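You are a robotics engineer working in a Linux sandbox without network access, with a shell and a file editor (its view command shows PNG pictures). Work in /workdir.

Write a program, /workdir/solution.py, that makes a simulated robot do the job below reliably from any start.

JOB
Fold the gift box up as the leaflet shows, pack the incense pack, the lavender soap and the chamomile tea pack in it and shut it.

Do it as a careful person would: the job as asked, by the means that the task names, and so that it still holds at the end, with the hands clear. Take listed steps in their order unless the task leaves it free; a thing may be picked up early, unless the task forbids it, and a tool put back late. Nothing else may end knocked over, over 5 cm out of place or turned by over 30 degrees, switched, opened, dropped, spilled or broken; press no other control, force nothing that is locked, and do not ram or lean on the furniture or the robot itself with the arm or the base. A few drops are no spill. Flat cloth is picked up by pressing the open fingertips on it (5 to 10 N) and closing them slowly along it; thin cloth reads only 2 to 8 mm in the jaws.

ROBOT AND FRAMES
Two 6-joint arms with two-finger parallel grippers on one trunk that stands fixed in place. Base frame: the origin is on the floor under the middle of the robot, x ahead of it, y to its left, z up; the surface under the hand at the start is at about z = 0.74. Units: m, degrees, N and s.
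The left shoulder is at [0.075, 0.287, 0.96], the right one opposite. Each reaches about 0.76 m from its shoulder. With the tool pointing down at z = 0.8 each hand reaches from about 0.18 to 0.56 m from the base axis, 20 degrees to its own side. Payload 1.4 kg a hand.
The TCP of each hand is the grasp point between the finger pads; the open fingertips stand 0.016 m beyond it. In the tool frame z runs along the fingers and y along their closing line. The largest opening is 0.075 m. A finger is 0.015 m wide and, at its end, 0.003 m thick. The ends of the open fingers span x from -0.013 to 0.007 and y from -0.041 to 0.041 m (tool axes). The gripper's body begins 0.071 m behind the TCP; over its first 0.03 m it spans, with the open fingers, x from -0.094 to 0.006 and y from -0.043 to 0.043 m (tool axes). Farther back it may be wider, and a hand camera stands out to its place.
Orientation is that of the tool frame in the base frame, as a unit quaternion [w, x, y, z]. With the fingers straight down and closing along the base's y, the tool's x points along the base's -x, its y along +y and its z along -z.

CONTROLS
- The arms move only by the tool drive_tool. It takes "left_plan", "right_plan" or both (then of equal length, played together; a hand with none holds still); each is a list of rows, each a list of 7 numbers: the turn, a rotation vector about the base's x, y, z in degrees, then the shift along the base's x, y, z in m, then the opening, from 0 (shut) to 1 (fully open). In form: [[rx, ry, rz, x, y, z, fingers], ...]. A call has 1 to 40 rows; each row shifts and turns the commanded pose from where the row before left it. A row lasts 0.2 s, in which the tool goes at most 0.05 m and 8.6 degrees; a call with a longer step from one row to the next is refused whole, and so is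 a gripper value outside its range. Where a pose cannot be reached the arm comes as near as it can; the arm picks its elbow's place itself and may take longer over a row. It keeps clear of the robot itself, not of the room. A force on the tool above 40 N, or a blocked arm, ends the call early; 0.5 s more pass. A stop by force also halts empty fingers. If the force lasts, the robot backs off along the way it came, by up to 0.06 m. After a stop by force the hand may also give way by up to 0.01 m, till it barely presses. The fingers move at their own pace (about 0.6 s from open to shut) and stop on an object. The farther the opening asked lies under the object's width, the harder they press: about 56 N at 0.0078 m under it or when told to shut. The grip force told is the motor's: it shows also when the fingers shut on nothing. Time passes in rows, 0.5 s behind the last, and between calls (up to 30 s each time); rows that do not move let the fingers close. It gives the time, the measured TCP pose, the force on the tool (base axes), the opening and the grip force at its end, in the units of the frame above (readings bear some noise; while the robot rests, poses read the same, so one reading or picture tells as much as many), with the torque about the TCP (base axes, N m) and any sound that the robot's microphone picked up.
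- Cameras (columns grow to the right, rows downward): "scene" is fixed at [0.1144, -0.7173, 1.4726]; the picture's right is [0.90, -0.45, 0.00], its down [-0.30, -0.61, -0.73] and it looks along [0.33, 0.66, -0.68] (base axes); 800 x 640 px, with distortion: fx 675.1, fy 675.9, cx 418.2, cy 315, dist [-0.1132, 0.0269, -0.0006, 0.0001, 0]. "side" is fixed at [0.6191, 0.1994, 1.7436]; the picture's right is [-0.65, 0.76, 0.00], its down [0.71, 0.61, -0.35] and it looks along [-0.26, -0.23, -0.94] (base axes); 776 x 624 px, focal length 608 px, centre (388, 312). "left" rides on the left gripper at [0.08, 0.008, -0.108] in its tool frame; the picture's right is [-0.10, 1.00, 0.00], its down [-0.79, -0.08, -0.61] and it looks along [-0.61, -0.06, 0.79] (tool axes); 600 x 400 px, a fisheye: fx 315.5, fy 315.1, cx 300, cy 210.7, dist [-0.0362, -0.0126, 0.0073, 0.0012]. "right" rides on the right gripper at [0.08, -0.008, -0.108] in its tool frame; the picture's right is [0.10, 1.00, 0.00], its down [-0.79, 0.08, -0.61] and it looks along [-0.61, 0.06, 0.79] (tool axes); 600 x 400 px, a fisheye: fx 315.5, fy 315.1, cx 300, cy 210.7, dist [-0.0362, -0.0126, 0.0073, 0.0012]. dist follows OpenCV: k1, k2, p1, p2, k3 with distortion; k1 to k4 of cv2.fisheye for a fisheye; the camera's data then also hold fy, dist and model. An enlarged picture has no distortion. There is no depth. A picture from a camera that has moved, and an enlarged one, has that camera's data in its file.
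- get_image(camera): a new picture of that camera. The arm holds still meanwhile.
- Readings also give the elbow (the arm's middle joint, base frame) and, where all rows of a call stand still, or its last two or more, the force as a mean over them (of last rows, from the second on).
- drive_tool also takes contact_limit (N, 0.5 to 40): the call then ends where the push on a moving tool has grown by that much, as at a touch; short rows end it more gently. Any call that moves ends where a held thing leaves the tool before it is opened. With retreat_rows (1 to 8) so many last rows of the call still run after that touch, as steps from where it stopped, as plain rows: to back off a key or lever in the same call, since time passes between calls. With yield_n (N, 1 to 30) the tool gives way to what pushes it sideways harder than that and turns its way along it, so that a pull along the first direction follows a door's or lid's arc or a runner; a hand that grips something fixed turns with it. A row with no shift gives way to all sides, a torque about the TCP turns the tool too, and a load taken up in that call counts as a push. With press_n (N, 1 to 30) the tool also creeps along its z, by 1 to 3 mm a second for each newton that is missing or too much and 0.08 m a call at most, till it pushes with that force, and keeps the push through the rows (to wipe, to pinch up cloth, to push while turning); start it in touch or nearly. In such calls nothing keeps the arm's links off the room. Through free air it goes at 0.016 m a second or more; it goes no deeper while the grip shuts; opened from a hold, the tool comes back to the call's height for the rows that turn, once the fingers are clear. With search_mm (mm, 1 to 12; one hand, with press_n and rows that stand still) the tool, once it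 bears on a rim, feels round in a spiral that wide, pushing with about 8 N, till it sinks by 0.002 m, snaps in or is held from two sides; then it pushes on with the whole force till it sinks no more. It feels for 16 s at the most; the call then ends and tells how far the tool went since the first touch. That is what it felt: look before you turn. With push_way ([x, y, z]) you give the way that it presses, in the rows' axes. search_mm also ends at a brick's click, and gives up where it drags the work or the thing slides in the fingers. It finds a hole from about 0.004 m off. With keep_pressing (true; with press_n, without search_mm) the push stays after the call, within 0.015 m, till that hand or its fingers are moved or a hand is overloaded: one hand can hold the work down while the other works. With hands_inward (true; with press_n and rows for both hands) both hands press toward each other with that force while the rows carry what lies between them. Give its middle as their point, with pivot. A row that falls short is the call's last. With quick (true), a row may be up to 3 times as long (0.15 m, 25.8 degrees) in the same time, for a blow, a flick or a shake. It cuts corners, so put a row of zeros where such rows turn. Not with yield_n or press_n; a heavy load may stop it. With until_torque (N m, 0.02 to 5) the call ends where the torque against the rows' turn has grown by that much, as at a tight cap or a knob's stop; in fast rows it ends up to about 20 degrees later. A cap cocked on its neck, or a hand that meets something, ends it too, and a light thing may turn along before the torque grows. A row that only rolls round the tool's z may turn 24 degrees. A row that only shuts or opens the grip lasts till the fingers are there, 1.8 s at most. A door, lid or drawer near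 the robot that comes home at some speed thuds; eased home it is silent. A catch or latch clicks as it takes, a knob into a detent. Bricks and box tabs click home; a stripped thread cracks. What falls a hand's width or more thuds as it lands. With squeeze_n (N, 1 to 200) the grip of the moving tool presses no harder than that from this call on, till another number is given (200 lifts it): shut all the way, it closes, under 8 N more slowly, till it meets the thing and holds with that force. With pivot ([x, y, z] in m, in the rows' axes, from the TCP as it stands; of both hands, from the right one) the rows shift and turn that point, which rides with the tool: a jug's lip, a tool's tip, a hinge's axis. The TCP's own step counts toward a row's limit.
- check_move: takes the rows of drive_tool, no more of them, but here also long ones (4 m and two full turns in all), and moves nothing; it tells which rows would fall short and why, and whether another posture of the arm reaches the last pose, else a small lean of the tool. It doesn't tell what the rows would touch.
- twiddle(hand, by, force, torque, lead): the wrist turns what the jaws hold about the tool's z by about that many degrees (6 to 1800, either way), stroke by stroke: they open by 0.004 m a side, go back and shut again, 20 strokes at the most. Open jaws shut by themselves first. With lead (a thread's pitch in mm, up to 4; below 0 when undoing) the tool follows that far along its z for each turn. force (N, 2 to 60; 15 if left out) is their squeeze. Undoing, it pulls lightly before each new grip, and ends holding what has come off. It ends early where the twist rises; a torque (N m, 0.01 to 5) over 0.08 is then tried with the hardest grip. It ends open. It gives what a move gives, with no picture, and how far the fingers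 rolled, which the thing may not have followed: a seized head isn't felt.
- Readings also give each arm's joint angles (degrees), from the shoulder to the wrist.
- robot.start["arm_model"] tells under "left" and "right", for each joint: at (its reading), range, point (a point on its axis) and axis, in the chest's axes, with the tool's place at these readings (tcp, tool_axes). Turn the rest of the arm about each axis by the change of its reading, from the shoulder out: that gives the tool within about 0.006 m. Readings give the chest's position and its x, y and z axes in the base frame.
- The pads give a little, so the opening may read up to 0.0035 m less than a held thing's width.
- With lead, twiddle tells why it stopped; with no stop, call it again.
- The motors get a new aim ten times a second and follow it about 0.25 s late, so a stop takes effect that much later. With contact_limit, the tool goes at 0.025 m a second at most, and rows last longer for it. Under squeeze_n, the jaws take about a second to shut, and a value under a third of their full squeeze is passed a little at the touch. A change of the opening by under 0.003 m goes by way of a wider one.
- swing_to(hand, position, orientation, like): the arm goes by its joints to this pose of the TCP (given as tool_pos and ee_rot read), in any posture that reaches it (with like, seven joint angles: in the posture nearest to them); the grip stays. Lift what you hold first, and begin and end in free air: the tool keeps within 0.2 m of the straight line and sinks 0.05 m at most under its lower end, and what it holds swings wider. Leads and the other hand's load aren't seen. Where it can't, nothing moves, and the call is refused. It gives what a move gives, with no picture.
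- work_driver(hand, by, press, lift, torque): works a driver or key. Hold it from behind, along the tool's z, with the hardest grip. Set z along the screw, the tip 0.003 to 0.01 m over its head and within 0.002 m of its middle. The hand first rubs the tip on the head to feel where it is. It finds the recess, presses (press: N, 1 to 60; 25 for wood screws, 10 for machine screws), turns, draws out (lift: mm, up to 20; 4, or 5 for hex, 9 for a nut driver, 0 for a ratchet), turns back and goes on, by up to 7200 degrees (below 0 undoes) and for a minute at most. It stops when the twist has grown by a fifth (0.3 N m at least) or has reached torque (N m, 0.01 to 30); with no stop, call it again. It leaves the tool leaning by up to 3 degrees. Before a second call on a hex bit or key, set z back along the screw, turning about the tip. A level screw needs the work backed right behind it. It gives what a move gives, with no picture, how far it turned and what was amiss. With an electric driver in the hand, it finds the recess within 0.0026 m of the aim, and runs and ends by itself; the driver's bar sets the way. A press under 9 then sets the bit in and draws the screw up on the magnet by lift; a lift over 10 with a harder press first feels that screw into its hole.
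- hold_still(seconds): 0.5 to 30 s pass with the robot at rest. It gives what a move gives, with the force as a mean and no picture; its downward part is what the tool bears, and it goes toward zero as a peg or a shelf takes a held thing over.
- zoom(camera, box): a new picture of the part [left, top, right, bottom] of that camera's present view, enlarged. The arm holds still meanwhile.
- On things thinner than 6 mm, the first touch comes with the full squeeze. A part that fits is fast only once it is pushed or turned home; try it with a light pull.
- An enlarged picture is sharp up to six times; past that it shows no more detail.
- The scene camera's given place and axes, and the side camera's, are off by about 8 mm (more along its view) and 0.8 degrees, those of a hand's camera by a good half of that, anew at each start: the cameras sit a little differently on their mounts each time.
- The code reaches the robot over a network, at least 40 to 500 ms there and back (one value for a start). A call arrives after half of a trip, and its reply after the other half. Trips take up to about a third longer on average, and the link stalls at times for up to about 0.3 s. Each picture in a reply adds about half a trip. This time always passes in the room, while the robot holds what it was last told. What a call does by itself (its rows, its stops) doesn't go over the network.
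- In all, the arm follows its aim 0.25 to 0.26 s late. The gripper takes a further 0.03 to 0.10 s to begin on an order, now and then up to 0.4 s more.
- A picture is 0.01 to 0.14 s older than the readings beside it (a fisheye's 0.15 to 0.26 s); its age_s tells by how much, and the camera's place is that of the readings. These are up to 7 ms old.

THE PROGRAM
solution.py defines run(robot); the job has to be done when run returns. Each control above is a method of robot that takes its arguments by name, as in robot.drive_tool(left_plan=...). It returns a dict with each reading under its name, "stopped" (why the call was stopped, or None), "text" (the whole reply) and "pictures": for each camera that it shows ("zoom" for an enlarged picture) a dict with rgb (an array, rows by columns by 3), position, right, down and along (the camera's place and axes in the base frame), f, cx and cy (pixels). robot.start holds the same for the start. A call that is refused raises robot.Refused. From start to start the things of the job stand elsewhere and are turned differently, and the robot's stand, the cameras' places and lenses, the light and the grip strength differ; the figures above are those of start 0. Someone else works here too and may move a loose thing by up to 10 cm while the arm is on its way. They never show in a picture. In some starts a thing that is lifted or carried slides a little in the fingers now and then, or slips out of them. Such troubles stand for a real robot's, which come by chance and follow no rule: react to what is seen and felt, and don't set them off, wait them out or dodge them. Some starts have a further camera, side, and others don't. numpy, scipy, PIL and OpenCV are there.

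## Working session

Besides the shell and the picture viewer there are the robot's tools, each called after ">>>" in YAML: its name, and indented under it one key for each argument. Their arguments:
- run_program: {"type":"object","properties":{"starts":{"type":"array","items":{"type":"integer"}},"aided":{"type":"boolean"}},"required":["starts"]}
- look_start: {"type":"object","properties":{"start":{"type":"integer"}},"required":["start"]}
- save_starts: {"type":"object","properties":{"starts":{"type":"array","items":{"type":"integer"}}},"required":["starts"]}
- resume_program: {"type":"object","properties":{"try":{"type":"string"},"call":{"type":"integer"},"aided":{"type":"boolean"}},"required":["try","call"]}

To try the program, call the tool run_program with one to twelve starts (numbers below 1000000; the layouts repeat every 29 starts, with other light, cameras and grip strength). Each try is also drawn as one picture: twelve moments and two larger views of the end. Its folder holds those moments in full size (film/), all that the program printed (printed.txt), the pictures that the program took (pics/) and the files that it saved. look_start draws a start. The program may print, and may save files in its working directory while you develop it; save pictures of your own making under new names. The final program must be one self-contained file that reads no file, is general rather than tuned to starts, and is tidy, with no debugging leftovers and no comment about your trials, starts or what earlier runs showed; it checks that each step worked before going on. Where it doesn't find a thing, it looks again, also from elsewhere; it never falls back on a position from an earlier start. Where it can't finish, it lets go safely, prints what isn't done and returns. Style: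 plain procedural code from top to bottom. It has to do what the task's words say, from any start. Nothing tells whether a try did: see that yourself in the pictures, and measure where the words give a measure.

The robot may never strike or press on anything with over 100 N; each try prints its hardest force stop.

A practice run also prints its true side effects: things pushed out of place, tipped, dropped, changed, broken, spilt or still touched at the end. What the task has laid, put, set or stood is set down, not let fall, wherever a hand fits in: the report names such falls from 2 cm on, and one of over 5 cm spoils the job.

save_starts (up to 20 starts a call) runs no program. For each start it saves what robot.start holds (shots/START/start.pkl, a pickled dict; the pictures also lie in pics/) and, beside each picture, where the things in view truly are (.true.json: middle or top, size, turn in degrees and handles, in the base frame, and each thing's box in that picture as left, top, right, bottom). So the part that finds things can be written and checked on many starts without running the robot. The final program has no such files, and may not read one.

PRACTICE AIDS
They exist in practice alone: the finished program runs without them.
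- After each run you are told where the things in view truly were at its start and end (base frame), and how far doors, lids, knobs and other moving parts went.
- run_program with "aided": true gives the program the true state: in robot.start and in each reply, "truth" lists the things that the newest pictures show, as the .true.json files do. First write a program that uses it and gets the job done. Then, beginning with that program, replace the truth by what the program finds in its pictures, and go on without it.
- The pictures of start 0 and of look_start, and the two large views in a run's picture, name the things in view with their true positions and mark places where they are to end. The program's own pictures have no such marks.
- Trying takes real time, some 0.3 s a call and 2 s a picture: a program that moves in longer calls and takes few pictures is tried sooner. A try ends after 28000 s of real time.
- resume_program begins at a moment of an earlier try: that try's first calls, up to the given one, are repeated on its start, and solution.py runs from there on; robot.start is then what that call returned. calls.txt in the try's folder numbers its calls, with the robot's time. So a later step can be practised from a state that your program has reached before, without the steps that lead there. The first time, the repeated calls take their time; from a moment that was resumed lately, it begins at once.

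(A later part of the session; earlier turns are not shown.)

>>> run_program:
  starts: [2,6,10,1,3,9,12,14]
  aided: true

```text
start 2: the program ran to its end; ended at 1210 s after 573 calls; force stops 0; side effects: none; picture: runs/063_start2/film.png
truly, at the start (base frame, m): gift box middle [0.264, -0.024, 0.741], turned 17.0 degrees; incense pack middle [0.617, -0.342, 0.75], turned 22.0 degrees; gift box inside top [0.263, -0.023, 0.743], turned 17.0 degrees; lavender soap middle [0.484, 0.299, 0.75], turned -2.0 degrees; chamomile tea pack middle [0.359, 0.354, 0.75], turned -130.0 degrees; gift box front wall middle [0.295, -0.125, 0.741], turned to -0.0 degrees (shut 90.0, open 0.0); gift box wall top middle [0.304, -0.151, 0.741], turned to -0.0 degrees (shut 90.0, open 0.0); gift box left side middle [0.153, -0.059, 0.741], turned to 0.0 degrees (shut 90.0, open 0.0); gift box left front ear middle [0.186, -0.161, 0.741], turned to -0.0 degrees (shut 90.0, open 0.0); gift box inner wall middle [0.312, -0.177, 0.741], turned to -0.0 degrees (shut 90.0, open 0.0); gift box right side middle [0.374, 0.01, 0.741], turned to 0.0 degrees (shut 90.0, open 0.0); gift box right front ear middle [0.406, -0.092, 0.741], turned to -0.0 degrees (shut 90.0, open 0.0); gift box back wall middle [0.232, 0.077, 0.741], turned to -0.0 degrees (shut 90.0, open 0.0); gift box left back ear middle [0.122, 0.042, 0.741], turned to 0.0 degrees (shut 90.0, open 0.0); gift box right back ear middle [0.343, 0.111, 0.741], turned to 0.0 degrees (shut 90.0, open 0.0); gift box lid middle [0.202, 0.173, 0.741], turned to -0.0 degrees (shut 90.0, open 0.0)
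truly, at the end (base frame, m): gift box middle [0.359, -0.029, 0.741], turned 4.0 degrees; incense pack middle [0.36, -0.009, 0.753], turned 6.0 degrees; gift box inside top [0.359, -0.027, 0.743], turned 4.0 degrees; lavender soap middle [0.403, -0.059, 0.753], turned -86.0 degrees; chamomile tea pack middle [0.355, 0.372, 0.75], turned -166.0 degrees; gift box lid flap middle [0.341, 0.259, 0.78], turned to 62.8 degrees (shut 90.0, open 0.0); gift box left lid wing middle [0.258, 0.172, 0.771], turned to 87.9 degrees (shut 90.0, open 0.0); gift box lid middle [0.346, 0.177, 0.752], turned to 5.5 degrees (shut 90.0, open 0.0); gift box right lid wing middle [0.434, 0.183, 0.771], turned to 86.1 degrees (shut 90.0, open 0.0); gift box wall top middle [0.364, -0.107, 0.79], turned to 79.9 degrees (shut 90.0, open 0.0); gift box left front ear middle [0.301, -0.111, 0.766], turned to 89.8 degrees (shut 90.0, open 0.0); gift box front wall middle [0.364, -0.11, 0.766], turned to 89.5 degrees (shut 90.0, open 0.0); gift box inner wall middle [0.364, -0.103, 0.767], turned to 99.1 degrees (shut 90.0, open 0.0); gift box right front ear middle [0.427, -0.103, 0.766], turned to 89.6 degrees (shut 90.0, open 0.0); gift box back wall middle [0.352, 0.077, 0.742], turned to 1.6 degrees (shut 90.0, open 0.0); gift box left back ear middle [0.289, 0.046, 0.766], turned to 87.4 degrees (shut 90.0, open 0.0)
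truly, parts that move: gift box front wall turns from 90 (shut) to 0 (open) degrees: -0 at the start, -1.8 to 91 on the way, 89.5 at the end; gift box wall top turns from 90 (shut) to 0 (open) degrees: -0 at the start, -0.2 to 97.3 on the way, 79.9 at the end; gift box left side turns from 90 (shut) to 0 (open) degrees: 0 at the start, 0 to 145.7 on the way, 88.6 at the end; gift box left front ear turns from 90 (shut) to 0 (open) degrees: -0 at the start, -22 to 151.4 on the way, 89.8 at the end; gift box inner wall turns from 90 (shut) to 0 (open) degrees: -0 at the start, -0 to 110.7 on the way, 99.1 at the end; gift box right side turns from 90 (shut) to 0 (open) degrees: 0 at the start, 0 to 143 on the way, 88.8 at the end; gift box right front ear turns from 90 (shut) to 0 (open) degrees: -0 at the start, -14.6 to 147.6 on the way, 89.6 at the end; gift box back wall turns from 90 (shut) to 0 (open) degrees: -0 at the start, -3.3 to 45 on the way, 1.6 at the end
fold the ears in: the fingers missed the panel rear+
pack the incense pack: the box has been moved
pack the chamomile tea pack: it has come down on something
pack the chamomile tea pack: it has come down on something
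pack the chamomile tea pack: the box is not as it was thought to be
pack the chamomile tea pack: the box is not as it was thought to be
Not done: pack the chamomile tea pack; shut the lid

start 6: the program ran to its end; ended at 979 s after 438 calls; force stops 0; side effects: none; picture: runs/063_start6/film.png
truly, at the start (base frame, m): gift box middle [0.309, -0.069, 0.741], turned 22.0 degrees; incense pack middle [0.638, -0.322, 0.75], turned 168.0 degrees; gift box inside top [0.309, -0.067, 0.743], turned 22.0 degrees; lavender soap middle [0.229, 0.347, 0.75], turned -73.0 degrees; chamomile tea pack middle [0.466, 0.374, 0.75], turned -74.0 degrees; gift box front wall middle [0.35, -0.166, 0.741], turned to -0.0 degrees (shut 90.0, open 0.0); gift box wall top middle [0.36, -0.192, 0.741], turned to -0.0 degrees (shut 90.0, open 0.0); gift box right side middle [0.416, -0.024, 0.741], turned to 0.0 degrees (shut 90.0, open 0.0); gift box left side middle [0.203, -0.113, 0.741], turned to 0.0 degrees (shut 90.0, open 0.0); gift box inner wall middle [0.371, -0.217, 0.741], turned to 0.0 degrees (shut 90.0, open 0.0); gift box back wall middle [0.269, 0.029, 0.741], turned to -0.0 degrees (shut 90.0, open 0.0); gift box right front ear middle [0.457, -0.124, 0.741], turned to -0.0 degrees (shut 90.0, open 0.0); gift box right lid wing middle [0.327, 0.165, 0.741], turned to 0.0 degrees (shut 90.0, open 0.0); gift box left front ear middle [0.244, -0.212, 0.741], turned to -0.0 degrees (shut 90.0, open 0.0); gift box lid middle [0.231, 0.122, 0.741], turned to 0.0 degrees (shut 90.0, open 0.0); gift box right back ear middle [0.376, 0.073, 0.741], turned to 0.0 degrees (shut 90.0, open 0.0)
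truly, at the end (base frame, m): gift box middle [0.377, -0.054, 0.741], turned -3.0 degrees; incense pack middle [0.38, 0.004, 0.753], turned 178.0 degrees; gift box inside top [0.377, -0.052, 0.743], turned -3.0 degrees; lavender soap middle [0.416, -0.071, 0.753], turned -93.0 degrees; chamomile tea pack middle [0.34, -0.075, 0.753], turned -94.0 degrees; gift box wall top middle [0.372, -0.132, 0.79], turned to 84.0 degrees (shut 90.0, open 0.0); gift box left front ear middle [0.31, -0.128, 0.766], turned to 89.6 degrees (shut 90.0, open 0.0); gift box front wall middle [0.372, -0.135, 0.766], turned to 89.4 degrees (shut 90.0, open 0.0); gift box inner wall middle [0.372, -0.128, 0.767], turned to 95.1 degrees (shut 90.0, open 0.0); gift box lid flap middle [0.373, -0.124, 0.763], turned to 84.8 degrees (shut 90.0, open 0.0); gift box right front ear middle [0.434, -0.136, 0.766], turned to 89.6 degrees (shut 90.0, open 0.0); gift box left side middle [0.285, -0.049, 0.766], turned to 89.9 degrees (shut 90.0, open 0.0); gift box lid middle [0.377, -0.047, 0.786], turned to 94.9 degrees (shut 90.0, open 0.0); gift box left lid wing middle [0.289, -0.044, 0.768], turned to 87.8 degrees (shut 90.0, open 0.0); gift box left back ear middle [0.317, 0.028, 0.766], turned to 89.4 degrees (shut 90.0, open 0.0); gift box back wall middle [0.381, 0.029, 0.766], turned to 87.5 degrees (shut 90.0, open 0.0)
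truly, parts that move: gift box front wall turns from 90 (shut) to 0 (open) degrees: -0 at the start, -3.2 to 90.7 on the way, 89.4 at the end; gift box wall top turns from 90 (shut) to 0 (open) degrees: -0 at the start, -0.1 to 98 on the way, 84 at the end; gift box right side turns from 90 (shut) to 0 (open) degrees: 0 at the start, 0 to 151.2 on the way, 89.9 at the end; gift box left side turns from 90 (shut) to 0 (open) degrees: 0 at the start, 0 to 147.5 on the way, 89.9 at the end; gift box inner wall turns from 90 (shut) to 0 (open) degrees: 0 at the start, 0 to 112.8 on the way, 95.1 at the end; gift box back wall turns from 90 (shut) to 0 (open) degrees: -0 at the start, -2.8 to 90.1 on the way, 87.5 at the end; gift box right front ear turns from 90 (shut) to 0 (open) degrees: -0 at the start, -40.5 to 149.3 on the way, 89.6 at the end; gift box right lid wing turns from 90 (shut) to 0 (open) degrees: 0 at the start, -0.2 to 151.6 on the way, 87.8 at the end
clear the lavender soap out of the way: this hand does not reach it
shut the lid: the fingers missed the front wall
The gift box is folded, packed and shut.

start 10: the program ran to its end; ended at 995 s after 464 calls; force stops 0; side effects: none; picture: runs/063_start10/film.png
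truly, at the start (base frame, m): gift box middle [0.324, -0.172, 0.741], turned -29.0 degrees; incense pack middle [0.411, -0.492, 0.75], turned -139.0 degrees; gift box inside top [0.325, -0.171, 0.743], turned -29.0 degrees; lavender soap middle [0.524, 0.14, 0.75], turned -47.0 degrees; chamomile tea pack middle [0.401, 0.219, 0.75], turned 104.0 degrees; gift box left back ear middle [0.275, -0.024, 0.741], turned to 0.0 degrees (shut 90.0, open 0.0); gift box left lid wing middle [0.335, 0.062, 0.741], turned to 0.0 degrees (shut 90.0, open 0.0); gift box back wall middle [0.376, -0.08, 0.741], turned to -0.0 degrees (shut 90.0, open 0.0); gift box lid middle [0.425, 0.008, 0.741], turned to 0.0 degrees (shut 90.0, open 0.0); gift box left side middle [0.223, -0.115, 0.741], turned to 0.0 degrees (shut 90.0, open 0.0); gift box front wall middle [0.272, -0.264, 0.741], turned to -0.0 degrees (shut 90.0, open 0.0); gift box wall top middle [0.259, -0.288, 0.741], turned to -0.0 degrees (shut 90.0, open 0.0); gift box inner wall middle [0.246, -0.312, 0.741], turned to 0.0 degrees (shut 90.0, open 0.0); gift box right front ear middle [0.372, -0.322, 0.741], turned to -0.0 degrees (shut 90.0, open 0.0); gift box lid flap middle [0.472, 0.092, 0.741], turned to 0.0 degrees (shut 90.0, open 0.0); gift box right side middle [0.425, -0.229, 0.741], turned to 0.0 degrees (shut 90.0, open 0.0)
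truly, at the end (base frame, m): gift box middle [0.372, -0.044, 0.741], turned 2.0 degrees; incense pack middle [0.37, 0.007, 0.753], turned -178.0 degrees; gift box inside top [0.372, -0.043, 0.743], turned 2.0 degrees; lavender soap middle [0.414, -0.065, 0.753], turned -90.0 degrees; gift box wall top middle [0.375, -0.123, 0.79], turned to 80.6 degrees (shut 90.0, open 0.0); gift box left front ear middle [0.312, -0.125, 0.766], turned to 89.6 degrees (shut 90.0, open 0.0); gift box front wall middle [0.375, -0.126, 0.766], turned to 89.5 degrees (shut 90.0, open 0.0); gift box inner wall middle [0.375, -0.119, 0.767], turned to 98.4 degrees (shut 90.0, open 0.0); gift box right front ear middle [0.437, -0.121, 0.766], turned to 89.6 degrees (shut 90.0, open 0.0); gift box left side middle [0.281, -0.047, 0.766], turned to 89.6 degrees (shut 90.0, open 0.0); gift box left lid wing middle [0.285, -0.042, 0.768], turned to 88.0 degrees (shut 90.0, open 0.0); gift box lid middle [0.372, -0.037, 0.787], turned to 94.4 degrees (shut 90.0, open 0.0); gift box left back ear middle [0.305, 0.032, 0.766], turned to 89.4 degrees (shut 90.0, open 0.0); gift box back wall middle [0.37, 0.038, 0.766], turned to 87.5 degrees (shut 90.0, open 0.0); gift box right back ear middle [0.435, 0.036, 0.766], turned to 89.4 degrees (shut 90.0, open 0.0); gift box right side middle [0.464, -0.042, 0.766], turned to 89.6 degrees (shut 90.0, open 0.0)
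truly, parts that move: gift box left back ear turns from 90 (shut) to 0 (open) degrees: 0 at the start, -26.4 to 147.2 on the way, 89.4 at the end; gift box left lid wing turns from 90 (shut) to 0 (open) degrees: 0 at the start, -0.5 to 152.9 on the way, 88 at the end; gift box back wall turns from 90 (shut) to 0 (open) degrees: -0 at the start, -1.6 to 90.6 on the way, 87.5 at the end; gift box lid turns from 90 (shut) to 0 (open) degrees: 0 at the start, -0.8 to 94.4 on the way, 94.4 at the end; gift box left side turns from 90 (shut) to 0 (open) degrees: 0 at the start, 0 to 147.1 on the way, 89.6 at the end; gift box front wall turns from 90 (shut) to 0 (open) degrees: -0 at the start, -2.6 to 90.6 on the way, 89.5 at the end; gift box wall top turns from 90 (shut) to 0 (open) degrees: -0 at the start, -0.1 to 98.2 on the way, 80.6 at the end; gift box inner wall turns from 90 (shut) to 0 (open) degrees: 0 at the start, 0 to 114.1 on the way, 98.4 at the end
fold and lock the front wall: the tabs did not click home
The gift box is folded, packed and shut.

start 1: the program ran to its end; ended at 941 s after 391 calls; force stops 0; side effects: none; picture: runs/063_start1/film.png
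truly, at the start (base frame, m): gift box middle [0.319, -0.168, 0.741], turned 20.0 degrees; incense pack middle [0.575, -0.393, 0.75], turned 175.0 degrees; gift box inside top [0.318, -0.167, 0.743], turned 20.0 degrees; lavender soap middle [0.322, 0.242, 0.75], turned -42.0 degrees; chamomile tea pack middle [0.468, 0.146, 0.75], turned 41.0 degrees; gift box lid middle [0.247, 0.025, 0.741], turned to 0.0 degrees (shut 90.0, open 0.0); gift box front wall middle [0.356, -0.267, 0.741], turned to -0.0 degrees (shut 90.0, open 0.0); gift box right lid wing middle [0.345, 0.065, 0.741], turned to 0.0 degrees (shut 90.0, open 0.0); gift box wall top middle [0.365, -0.293, 0.741], turned to -0.0 degrees (shut 90.0, open 0.0); gift box lid flap middle [0.214, 0.115, 0.741], turned to 0.0 degrees (shut 90.0, open 0.0); gift box back wall middle [0.282, -0.069, 0.741], turned to -0.0 degrees (shut 90.0, open 0.0); gift box inner wall middle [0.375, -0.318, 0.741], turned to 0.0 degrees (shut 90.0, open 0.0); gift box left side middle [0.21, -0.208, 0.741], turned to 0.0 degrees (shut 90.0, open 0.0); gift box left front ear middle [0.248, -0.309, 0.741], turned to -0.0 degrees (shut 90.0, open 0.0); gift box left lid wing middle [0.147, -0.008, 0.741], turned to 0.0 degrees (shut 90.0, open 0.0); gift box right side middle [0.427, -0.128, 0.741], turned to 0.0 degrees (shut 90.0, open 0.0)
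truly, at the end (base frame, m): gift box middle [0.37, -0.052, 0.741], turned 3.0 degrees; gift box inside top [0.369, -0.05, 0.743], turned 3.0 degrees; chamomile tea pack middle [0.336, -0.07, 0.753], turned -86.0 degrees; gift box wall top middle [0.373, -0.13, 0.79], turned to 79.9 degrees (shut 90.0, open 0.0); gift box left front ear middle [0.311, -0.133, 0.766], turned to 89.6 degrees (shut 90.0, open 0.0); gift box front wall middle [0.374, -0.133, 0.766], turned to 89.5 degrees (shut 90.0, open 0.0); gift box inner wall middle [0.373, -0.126, 0.767], turned to 99.1 degrees (shut 90.0, open 0.0); gift box lid flap middle [0.373, -0.122, 0.765], turned to 85.3 degrees (shut 90.0, open 0.0); gift box right front ear middle [0.436, -0.127, 0.766], turned to 89.6 degrees (shut 90.0, open 0.0); gift box left side middle [0.278, -0.056, 0.766], turned to 89.6 degrees (shut 90.0, open 0.0); gift box left lid wing middle [0.282, -0.051, 0.768], turned to 89.8 degrees (shut 90.0, open 0.0); gift box lid middle [0.369, -0.045, 0.787], turned to 94.5 degrees (shut 90.0, open 0.0); gift box left back ear middle [0.301, 0.024, 0.766], turned to 89.4 degrees (shut 90.0, open 0.0); gift box back wall middle [0.365, 0.031, 0.766], turned to 87.5 degrees (shut 90.0, open 0.0); gift box right lid wing middle [0.457, -0.043, 0.768], turned to 87.8 degrees (shut 90.0, open 0.0); gift box right side middle [0.461, -0.047, 0.766], turned to 89.6 degrees (shut 90.0, open 0.0)
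truly, parts that move: gift box lid turns from 90 (shut) to 0 (open) degrees: 0 at the start, -1.1 to 94.5 on the way, 94.5 at the end; gift box front wall turns from 90 (shut) to 0 (open) degrees: -0 at the start, -2.3 to 90.6 on the way, 89.5 at the end; gift box right lid wing turns from 90 (shut) to 0 (open) degrees: 0 at the start, -1.4 to 153.1 on the way, 87.8 at the end; gift box wall top turns from 90 (shut) to 0 (open) degrees: -0 at the start, -0.2 to 97.7 on the way, 79.9 at the end; gift box lid flap turns from 90 (shut) to 0 (open) degrees: 0 at the start, -19.1 to 124.9 on the way, 85.3 at the end; gift box back wall turns from 90 (shut) to 0 (open) degrees: -0 at the start, -2.8 to 90.1 on the way, 87.5 at the end; gift box inner wall turns from 90 (shut) to 0 (open) degrees: 0 at the start, 0 to 109.7 on the way, 99.1 at the end; gift box left side turns from 90 (shut) to 0 (open) degrees: 0 at the start, 0 to 147.3 on the way, 89.6 at the end
The gift box is folded, packed and shut.

start 3: the program ran to its end; ended at 1011 s after 455 calls; force stops 0; side effects: none; picture: runs/063_start3/film.png
truly, at the start (base frame, m): gift box middle [0.325, -0.016, 0.741], turned -16.0 degrees; incense pack middle [0.434, -0.3, 0.75], turned 123.0 degrees; gift box inside top [0.325, -0.014, 0.743], turned -16.0 degrees; lavender soap middle [0.629, 0.373, 0.75], turned 83.0 degrees; chamomile tea pack middle [0.529, 0.24, 0.75], turned -53.0 degrees; gift box front wall middle [0.295, -0.118, 0.741], turned to -0.0 degrees (shut 90.0, open 0.0); gift box wall top middle [0.288, -0.144, 0.741], turned to -0.0 degrees (shut 90.0, open 0.0); gift box inner wall middle [0.28, -0.17, 0.741], turned to 0.0 degrees (shut 90.0, open 0.0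); gift box right front ear middle [0.406, -0.151, 0.741], turned to -0.0 degrees (shut 90.0, open 0.0); gift box right side middle [0.436, -0.048, 0.741], turned to 0.0 degrees (shut 90.0, open 0.0); gift box left front ear middle [0.184, -0.087, 0.741], turned to -0.0 degrees (shut 90.0, open 0.0); gift box left side middle [0.214, 0.016, 0.741], turned to 0.0 degrees (shut 90.0, open 0.0); gift box back wall middle [0.354, 0.086, 0.741], turned to -0.0 degrees (shut 90.0, open 0.0); gift box right back ear middle [0.465, 0.053, 0.741], turned to 0.0 degrees (shut 90.0, open 0.0); gift box left back ear middle [0.243, 0.117, 0.741], turned to 0.0 degrees (shut 90.0, open 0.0); gift box lid middle [0.382, 0.182, 0.741], turned to 0.0 degrees (shut 90.0, open 0.0)
truly, at the end (base frame, m): gift box middle [0.378, -0.048, 0.741], turned -1.0 degrees; incense pack middle [0.378, 0.004, 0.753], turned 179.0 degrees; gift box inside top [0.378, -0.046, 0.743], turned -1.0 degrees; lavender soap middle [0.416, -0.065, 0.753], turned -91.0 degrees; chamomile tea pack middle [0.341, -0.062, 0.753], turned -91.0 degrees; gift box wall top middle [0.377, -0.127, 0.79], turned to 79.6 degrees (shut 90.0, open 0.0); gift box left front ear middle [0.315, -0.125, 0.766], turned to 89.6 degrees (shut 90.0, open 0.0); gift box front wall middle [0.377, -0.13, 0.766], turned to 89.5 degrees (shut 90.0, open 0.0); gift box inner wall middle [0.377, -0.123, 0.767], turned to 99.4 degrees (shut 90.0, open 0.0); gift box lid flap middle [0.377, -0.118, 0.763], turned to 84.8 degrees (shut 90.0, open 0.0); gift box left side middle [0.287, -0.047, 0.766], turned to 89.7 degrees (shut 90.0, open 0.0); gift box left lid wing middle [0.291, -0.042, 0.768], turned to 88.4 degrees (shut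 90.0, open 0.0); gift box lid middle [0.378, -0.041, 0.786], turned to 94.9 degrees (shut 90.0, open 0.0); gift box left back ear middle [0.315, 0.031, 0.766], turned to 89.4 degrees (shut 90.0, open 0.0); gift box back wall middle [0.38, 0.035, 0.766], turned to 87.5 degrees (shut 90.0, open 0.0); teal t-shirt middle [0.309, -0.672, 0.789]
truly, parts that move: gift box front wall turns from 90 (shut) to 0 (open) degrees: -0 at the start, -4.1 to 91.2 on the way, 89.5 at the end; gift box wall top turns from 90 (shut) to 0 (open) degrees: -0 at the start, -0.1 to 96.6 on the way, 79.6 at the end; gift box inner wall turns from 90 (shut) to 0 (open) degrees: 0 at the start, 0 to 109.5 on the way, 99.4 at the end; gift box right front ear turns from 90 (shut) to 0 (open) degrees: -0 at the start, -41.8 to 148.8 on the way, 89.6 at the end; gift box right side turns from 90 (shut) to 0 (open) degrees: 0 at the start, 0 to 151.5 on the way, 89.8 at the end; gift box left front ear turns from 90 (shut) to 0 (open) degrees: -0 at the start, -25.7 to 140.3 on the way, 89.6 at the end; gift box left side turns from 90 (shut) to 0 (open) degrees: 0 at the start, 0 to 147 on the way, 89.7 at the end; gift box back wall turns from 90 (shut) to 0 (open) degrees: -0 at the start, -1.5 to 90.5 on the way, 87.5 at the end
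fold the ears in: the arm cannot follow its path
The gift box is folded, packed and shut.

start 9: the program ran to its end; ended at 1018 s after 458 calls; force stops 0; side effects: none; picture: runs/063_start9/film.png
truly, at the start (base frame, m): gift box middle [0.417, -0.185, 0.741], turned 21.0 degrees; incense pack middle [0.468, -0.439, 0.75], turned 4.0 degrees; gift box inside top [0.417, -0.183, 0.743], turned 21.0 degrees; lavender soap middle [0.438, 0.322, 0.75], turned -64.0 degrees; chamomile tea pack middle [0.597, 0.279, 0.75], turned -81.0 degrees; gift box lid flap middle [0.309, 0.097, 0.741], turned to 0.0 degrees (shut 90.0, open 0.0); gift box lid middle [0.343, 0.007, 0.741], turned to 0.0 degrees (shut 90.0, open 0.0); gift box right lid wing middle [0.44, 0.048, 0.741], turned to 0.0 degrees (shut 90.0, open 0.0); gift box left lid wing middle [0.244, -0.028, 0.741], turned to 0.0 degrees (shut 90.0, open 0.0); gift box left back ear middle [0.272, -0.128, 0.741], turned to 0.0 degrees (shut 90.0, open 0.0); gift box back wall middle [0.379, -0.086, 0.741], turned to -0.0 degrees (shut 90.0, open 0.0); gift box left side middle [0.309, -0.227, 0.741], turned to 0.0 degrees (shut 90.0, open 0.0); gift box right back ear middle [0.487, -0.045, 0.741], turned to 0.0 degrees (shut 90.0, open 0.0); gift box left front ear middle [0.348, -0.327, 0.741], turned to -0.0 degrees (shut 90.0, open 0.0); gift box front wall middle [0.455, -0.284, 0.741], turned to -0.0 degrees (shut 90.0, open 0.0); gift box right side middle [0.525, -0.143, 0.741], turned to 0.0 degrees (shut 90.0, open 0.0)
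truly, at the end (base frame, m): gift box middle [0.374, -0.045, 0.741], turned 1.0 degrees; incense pack middle [0.375, 0.007, 0.753], turned 0.0 degrees; gift box inside top [0.374, -0.044, 0.743], turned 1.0 degrees; lavender soap middle [0.412, -0.064, 0.753], turned -90.0 degrees; chamomile tea pack middle [0.343, -0.068, 0.753], turned -87.0 degrees; gift box wall top middle [0.375, -0.124, 0.79], turned to 81.8 degrees (shut 90.0, open 0.0); gift box left front ear middle [0.312, -0.124, 0.766], turned to 89.6 degrees (shut 90.0, open 0.0); gift box front wall middle [0.375, -0.127, 0.766], turned to 89.5 degrees (shut 90.0, open 0.0); gift box inner wall middle [0.375, -0.12, 0.767], turned to 97.2 degrees (shut 90.0, open 0.0); gift box lid flap middle [0.375, -0.116, 0.765], turned to 85.3 degrees (shut 90.0, open 0.0); gift box right front ear middle [0.437, -0.123, 0.766], turned to 89.6 degrees (shut 90.0, open 0.0); gift box left side middle [0.282, -0.046, 0.766], turned to 89.8 degrees (shut 90.0, open 0.0); gift box left lid wing middle [0.287, -0.042, 0.768], turned to 89.4 degrees (shut 90.0, open 0.0); gift box lid middle [0.374, -0.038, 0.787], turned to 94.4 degrees (shut 90.0, open 0.0); gift box left back ear middle [0.309, 0.032, 0.766], turned to 89.4 degrees (shut 90.0, open 0.0); gift box back wall middle [0.373, 0.037, 0.766], turned to 87.5 degrees (shut 90.0, open 0.0)
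truly, parts that move: gift box lid flap turns from 90 (shut) to 0 (open) degrees: 0 at the start, -17.9 to 122.5 on the way, 85.3 at the end; gift box lid turns from 90 (shut) to 0 (open) degrees: 0 at the start, -0.8 to 94.4 on the way, 94.4 at the end; gift box right lid wing turns from 90 (shut) to 0 (open) degrees: 0 at the start, -0.1 to 154.8 on the way, 88.4 at the end; gift box left lid wing turns from 90 (shut) to 0 (open) degrees: 0 at the start, 0 to 155.2 on the way, 89.4 at the end; gift box left back ear turns from 90 (shut) to 0 (open) degrees: 0 at the start, -34.9 to 148.9 on the way, 89.4 at the end; gift box back wall turns from 90 (shut) to 0 (open) degrees: -0 at the start, -37.5 to 90.5 on the way, 87.5 at the end; gift box left side turns from 90 (shut) to 0 (open) degrees: 0 at the start, 0 to 149.7 on the way, 89.8 at the end; gift box right back ear turns from 90 (shut) to 0 (open) degrees: 0 at the start, -27.8 to 147.6 on the way, 89.4 at the end
fold and lock the front wall: the front wall did not rise
pack the chamomile tea pack: it does not lie well in the box
The gift box is folded, packed and shut.

start 12: the program ran to its end; ended at 977 s after 425 calls; force stops 0; side effects: none; picture: runs/063_start12/film.png
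truly, at the start (base frame, m): gift box middle [0.454, -0.124, 0.741], turned 23.0 degrees; incense pack middle [0.463, -0.372, 0.75], turned -160.0 degrees; gift box inside top [0.453, -0.122, 0.743], turned 23.0 degrees; lavender soap middle [0.352, 0.222, 0.75], turned -178.0 degrees; chamomile tea pack middle [0.461, 0.258, 0.75], turned -82.0 degrees; gift box left side middle [0.347, -0.169, 0.741], turned to 0.0 degrees (shut 90.0, open 0.0); gift box left back ear middle [0.306, -0.072, 0.741], turned to 0.0 degrees (shut 90.0, open 0.0); gift box left front ear middle [0.389, -0.268, 0.741], turned to -0.0 degrees (shut 90.0, open 0.0); gift box front wall middle [0.495, -0.221, 0.741], turned to -0.0 degrees (shut 90.0, open 0.0); gift box back wall middle [0.412, -0.026, 0.741], turned to -0.0 degrees (shut 90.0, open 0.0); gift box wall top middle [0.505, -0.246, 0.741], turned to -0.0 degrees (shut 90.0, open 0.0); gift box inner wall middle [0.516, -0.271, 0.741], turned to 0.0 degrees (shut 90.0, open 0.0); gift box left lid wing middle [0.275, 0.028, 0.741], turned to 0.0 degrees (shut 90.0, open 0.0); gift box lid flap middle [0.336, 0.155, 0.741], turned to 0.0 degrees (shut 90.0, open 0.0); gift box lid middle [0.373, 0.066, 0.741], turned to 0.0 degrees (shut 90.0, open 0.0); gift box right side middle [0.56, -0.079, 0.741], turned to 0.0 degrees (shut 90.0, open 0.0)
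truly, at the end (base frame, m): gift box middle [0.385, -0.057, 0.741], turned -3.0 degrees; incense pack middle [0.388, -0.009, 0.753], turned 177.0 degrees; gift box inside top [0.385, -0.056, 0.743], turned -3.0 degrees; lavender soap middle [0.42, -0.08, 0.753], turned 86.0 degrees; chamomile tea pack middle [0.347, -0.073, 0.753], turned -93.0 degrees; gift box wall top middle [0.38, -0.136, 0.79], turned to 81.5 degrees (shut 90.0, open 0.0); gift box front wall middle [0.38, -0.139, 0.766], turned to 89.5 degrees (shut 90.0, open 0.0); gift box inner wall middle [0.38, -0.132, 0.767], turned to 97.6 degrees (shut 90.0, open 0.0); gift box lid flap middle [0.38, -0.127, 0.764], turned to 85.1 degrees (shut 90.0, open 0.0); gift box right front ear middle [0.442, -0.139, 0.766], turned to 89.6 degrees (shut 90.0, open 0.0); gift box left side middle [0.293, -0.052, 0.766], turned to 89.7 degrees (shut 90.0, open 0.0); gift box lid middle [0.385, -0.05, 0.787], turned to 94.6 degrees (shut 90.0, open 0.0); gift box left lid wing middle [0.297, -0.047, 0.768], turned to 87.8 degrees (shut 90.0, open 0.0); gift box left back ear middle [0.325, 0.025, 0.766], turned to 89.4 degrees (shut 90.0, open 0.0); gift box back wall middle [0.389, 0.025, 0.766], turned to 87.5 degrees (shut 90.0, open 0.0); gift box right side middle [0.476, -0.063, 0.766], turned to 89.7 degrees (shut 90.0, open 0.0)
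truly, parts that move: gift box left side turns from 90 (shut) to 0 (open) degrees: 0 at the start, 0 to 147.7 on the way, 89.7 at the end; gift box left back ear turns from 90 (shut) to 0 (open) degrees: 0 at the start, -27.8 to 148.4 on the way, 89.4 at the end; gift box left front ear turns from 90 (shut) to 0 (open) degrees: -0 at the start, -27.8 to 147.9 on the way, 89.6 at the end; gift box front wall turns from 90 (shut) to 0 (open) degrees: -0 at the start, -2.5 to 90.6 on the way, 89.5 at the end; gift box back wall turns from 90 (shut) to 0 (open) degrees: -0 at the start, -1.5 to 90.5 on the way, 87.5 at the end; gift box wall top turns from 90 (shut) to 0 (open) degrees: -0 at the start, -0.1 to 97.4 on the way, 81.5 at the end; gift box inner wall turns from 90 (shut) to 0 (open) degrees: 0 at the start, 0 to 107.7 on the way, 97.6 at the end; gift box left lid wing turns from 90 (shut) to 0 (open) degrees: 0 at the start, -1.1 to 152.8 on the way, 87.8 at the end
The gift box is folded, packed and shut.

start 14: the program ran to its end; ended at 1140 s after 478 calls; force stops 0; side effects: none; picture: runs/063_start14/film.png
truly, at the start (base frame, m): gift box middle [0.376, -0.025, 0.741], turned 38.0 degrees; incense pack middle [0.407, -0.29, 0.75], turned -155.0 degrees; gift box inside top [0.375, -0.023, 0.743], turned 38.0 degrees; lavender soap middle [0.623, 0.206, 0.75], turned -23.0 degrees; chamomile tea pack middle [0.477, 0.365, 0.75], turned -57.0 degrees; gift box left side middle [0.285, -0.096, 0.741], turned to 0.0 degrees (shut 90.0, open 0.0); gift box left front ear middle [0.352, -0.18, 0.741], turned to -0.0 degrees (shut 90.0, open 0.0); gift box front wall middle [0.441, -0.108, 0.741], turned to -0.0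 degrees (shut 90.0, open 0.0); gift box lid middle [0.248, 0.137, 0.741], turned to -0.0 degrees (shut 90.0, open 0.0); gift box wall top middle [0.458, -0.129, 0.741], turned to -0.0 degrees (shut 90.0, open 0.0); gift box left back ear middle [0.22, -0.014, 0.741], turned to 0.0 degrees (shut 90.0, open 0.0); gift box right lid wing middle [0.329, 0.205, 0.741], turned to 0.0 degrees (shut 90.0, open 0.0); gift box back wall middle [0.31, 0.058, 0.741], turned to -0.0 degrees (shut 90.0, open 0.0); gift box right back ear middle [0.401, 0.13, 0.741], turned to 0.0 degrees (shut 90.0, open 0.0); gift box inner wall middle [0.475, -0.15, 0.741], turned to -0.0 degrees (shut 90.0, open 0.0); gift box lid flap middle [0.188, 0.213, 0.741], turned to 0.0 degrees (shut 90.0, open 0.0)
truly, at the end (base frame, m): gift box middle [0.336, -0.057, 0.741], turned 22.0 degrees; incense pack middle [0.317, -0.006, 0.753], turned -159.0 degrees; gift box inside top [0.336, -0.056, 0.743], turned 22.0 degrees; lavender soap middle [0.607, 0.161, 0.75], turned -26.0 degrees; chamomile tea pack middle [0.477, 0.365, 0.75], turned -57.0 degrees; gift box lid flap middle [0.251, 0.159, 0.88], turned to 73.0 degrees (shut 90.0, open 0.0); gift box right lid wing middle [0.353, 0.136, 0.828], turned to 91.5 degrees (shut 90.0, open 0.0); gift box lid middle [0.269, 0.113, 0.812], turned to 15.3 degrees (shut 90.0, open 0.0); gift box left front ear middle [0.307, -0.153, 0.766], turned to 89.6 degrees (shut 90.0, open 0.0); gift box wall top middle [0.365, -0.13, 0.79], turned to 80.4 degrees (shut 90.0, open 0.0); gift box front wall middle [0.366, -0.134, 0.766], turned to 89.5 degrees (shut 90.0, open 0.0); gift box inner wall middle [0.364, -0.127, 0.767], turned to 98.6 degrees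 (shut 90.0, open 0.0); gift box left lid wing middle [0.191, 0.072, 0.828], turned to 87.4 degrees (shut 90.0, open 0.0); gift box left side middle [0.251, -0.091, 0.766], turned to 88.8 degrees (shut 90.0, open 0.0); gift box right front ear middle [0.423, -0.107, 0.766], turned to 89.6 degrees (shut 90.0, open 0.0); gift box right back ear middle [0.367, 0.04, 0.765], turned to 87.8 degrees (shut 90.0, open 0.0)
truly, parts that move: gift box left side turns from 90 (shut) to 0 (open) degrees: 0 at the start, 0 to 146.6 on the way, 88.8 at the end; gift box left front ear turns from 90 (shut) to 0 (open) degrees: -0 at the start, -24.5 to 147.3 on the way, 89.6 at the end; gift box front wall turns from 90 (shut) to 0 (open) degrees: -0 at the start, -5.9 to 90.6 on the way, 89.5 at the end; gift box lid turns from 90 (shut) to 0 (open) degrees: -0 at the start, -0.6 to 35.1 on the way, 15.3 at the end; gift box wall top turns from 90 (shut) to 0 (open) degrees: -0 at the start, -0.1 to 98 on the way, 80.4 at the end; gift box left back ear turns from 90 (shut) to 0 (open) degrees: 0 at the start, -24.9 to 149.2 on the way, 88 at the end; gift box right lid wing turns from 90 (shut) to 0 (open) degrees: 0 at the start, -0.1 to 153.4 on the way, 91.5 at the end; gift box back wall turns from 90 (shut) to 0 (open) degrees: -0 at the start, -1.5 to 40.4 on the way, 25.3 at the end
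pack the lavender soap: the box is not as it was thought to be
pack the lavender soap: the box is not as it was thought to be
pack the lavender soap: the box is not as it was thought to be
pack the lavender soap: the box is not as it was thought to be
Not done: pack the lavender soap; pack the chamomile tea pack; shut the lid
```

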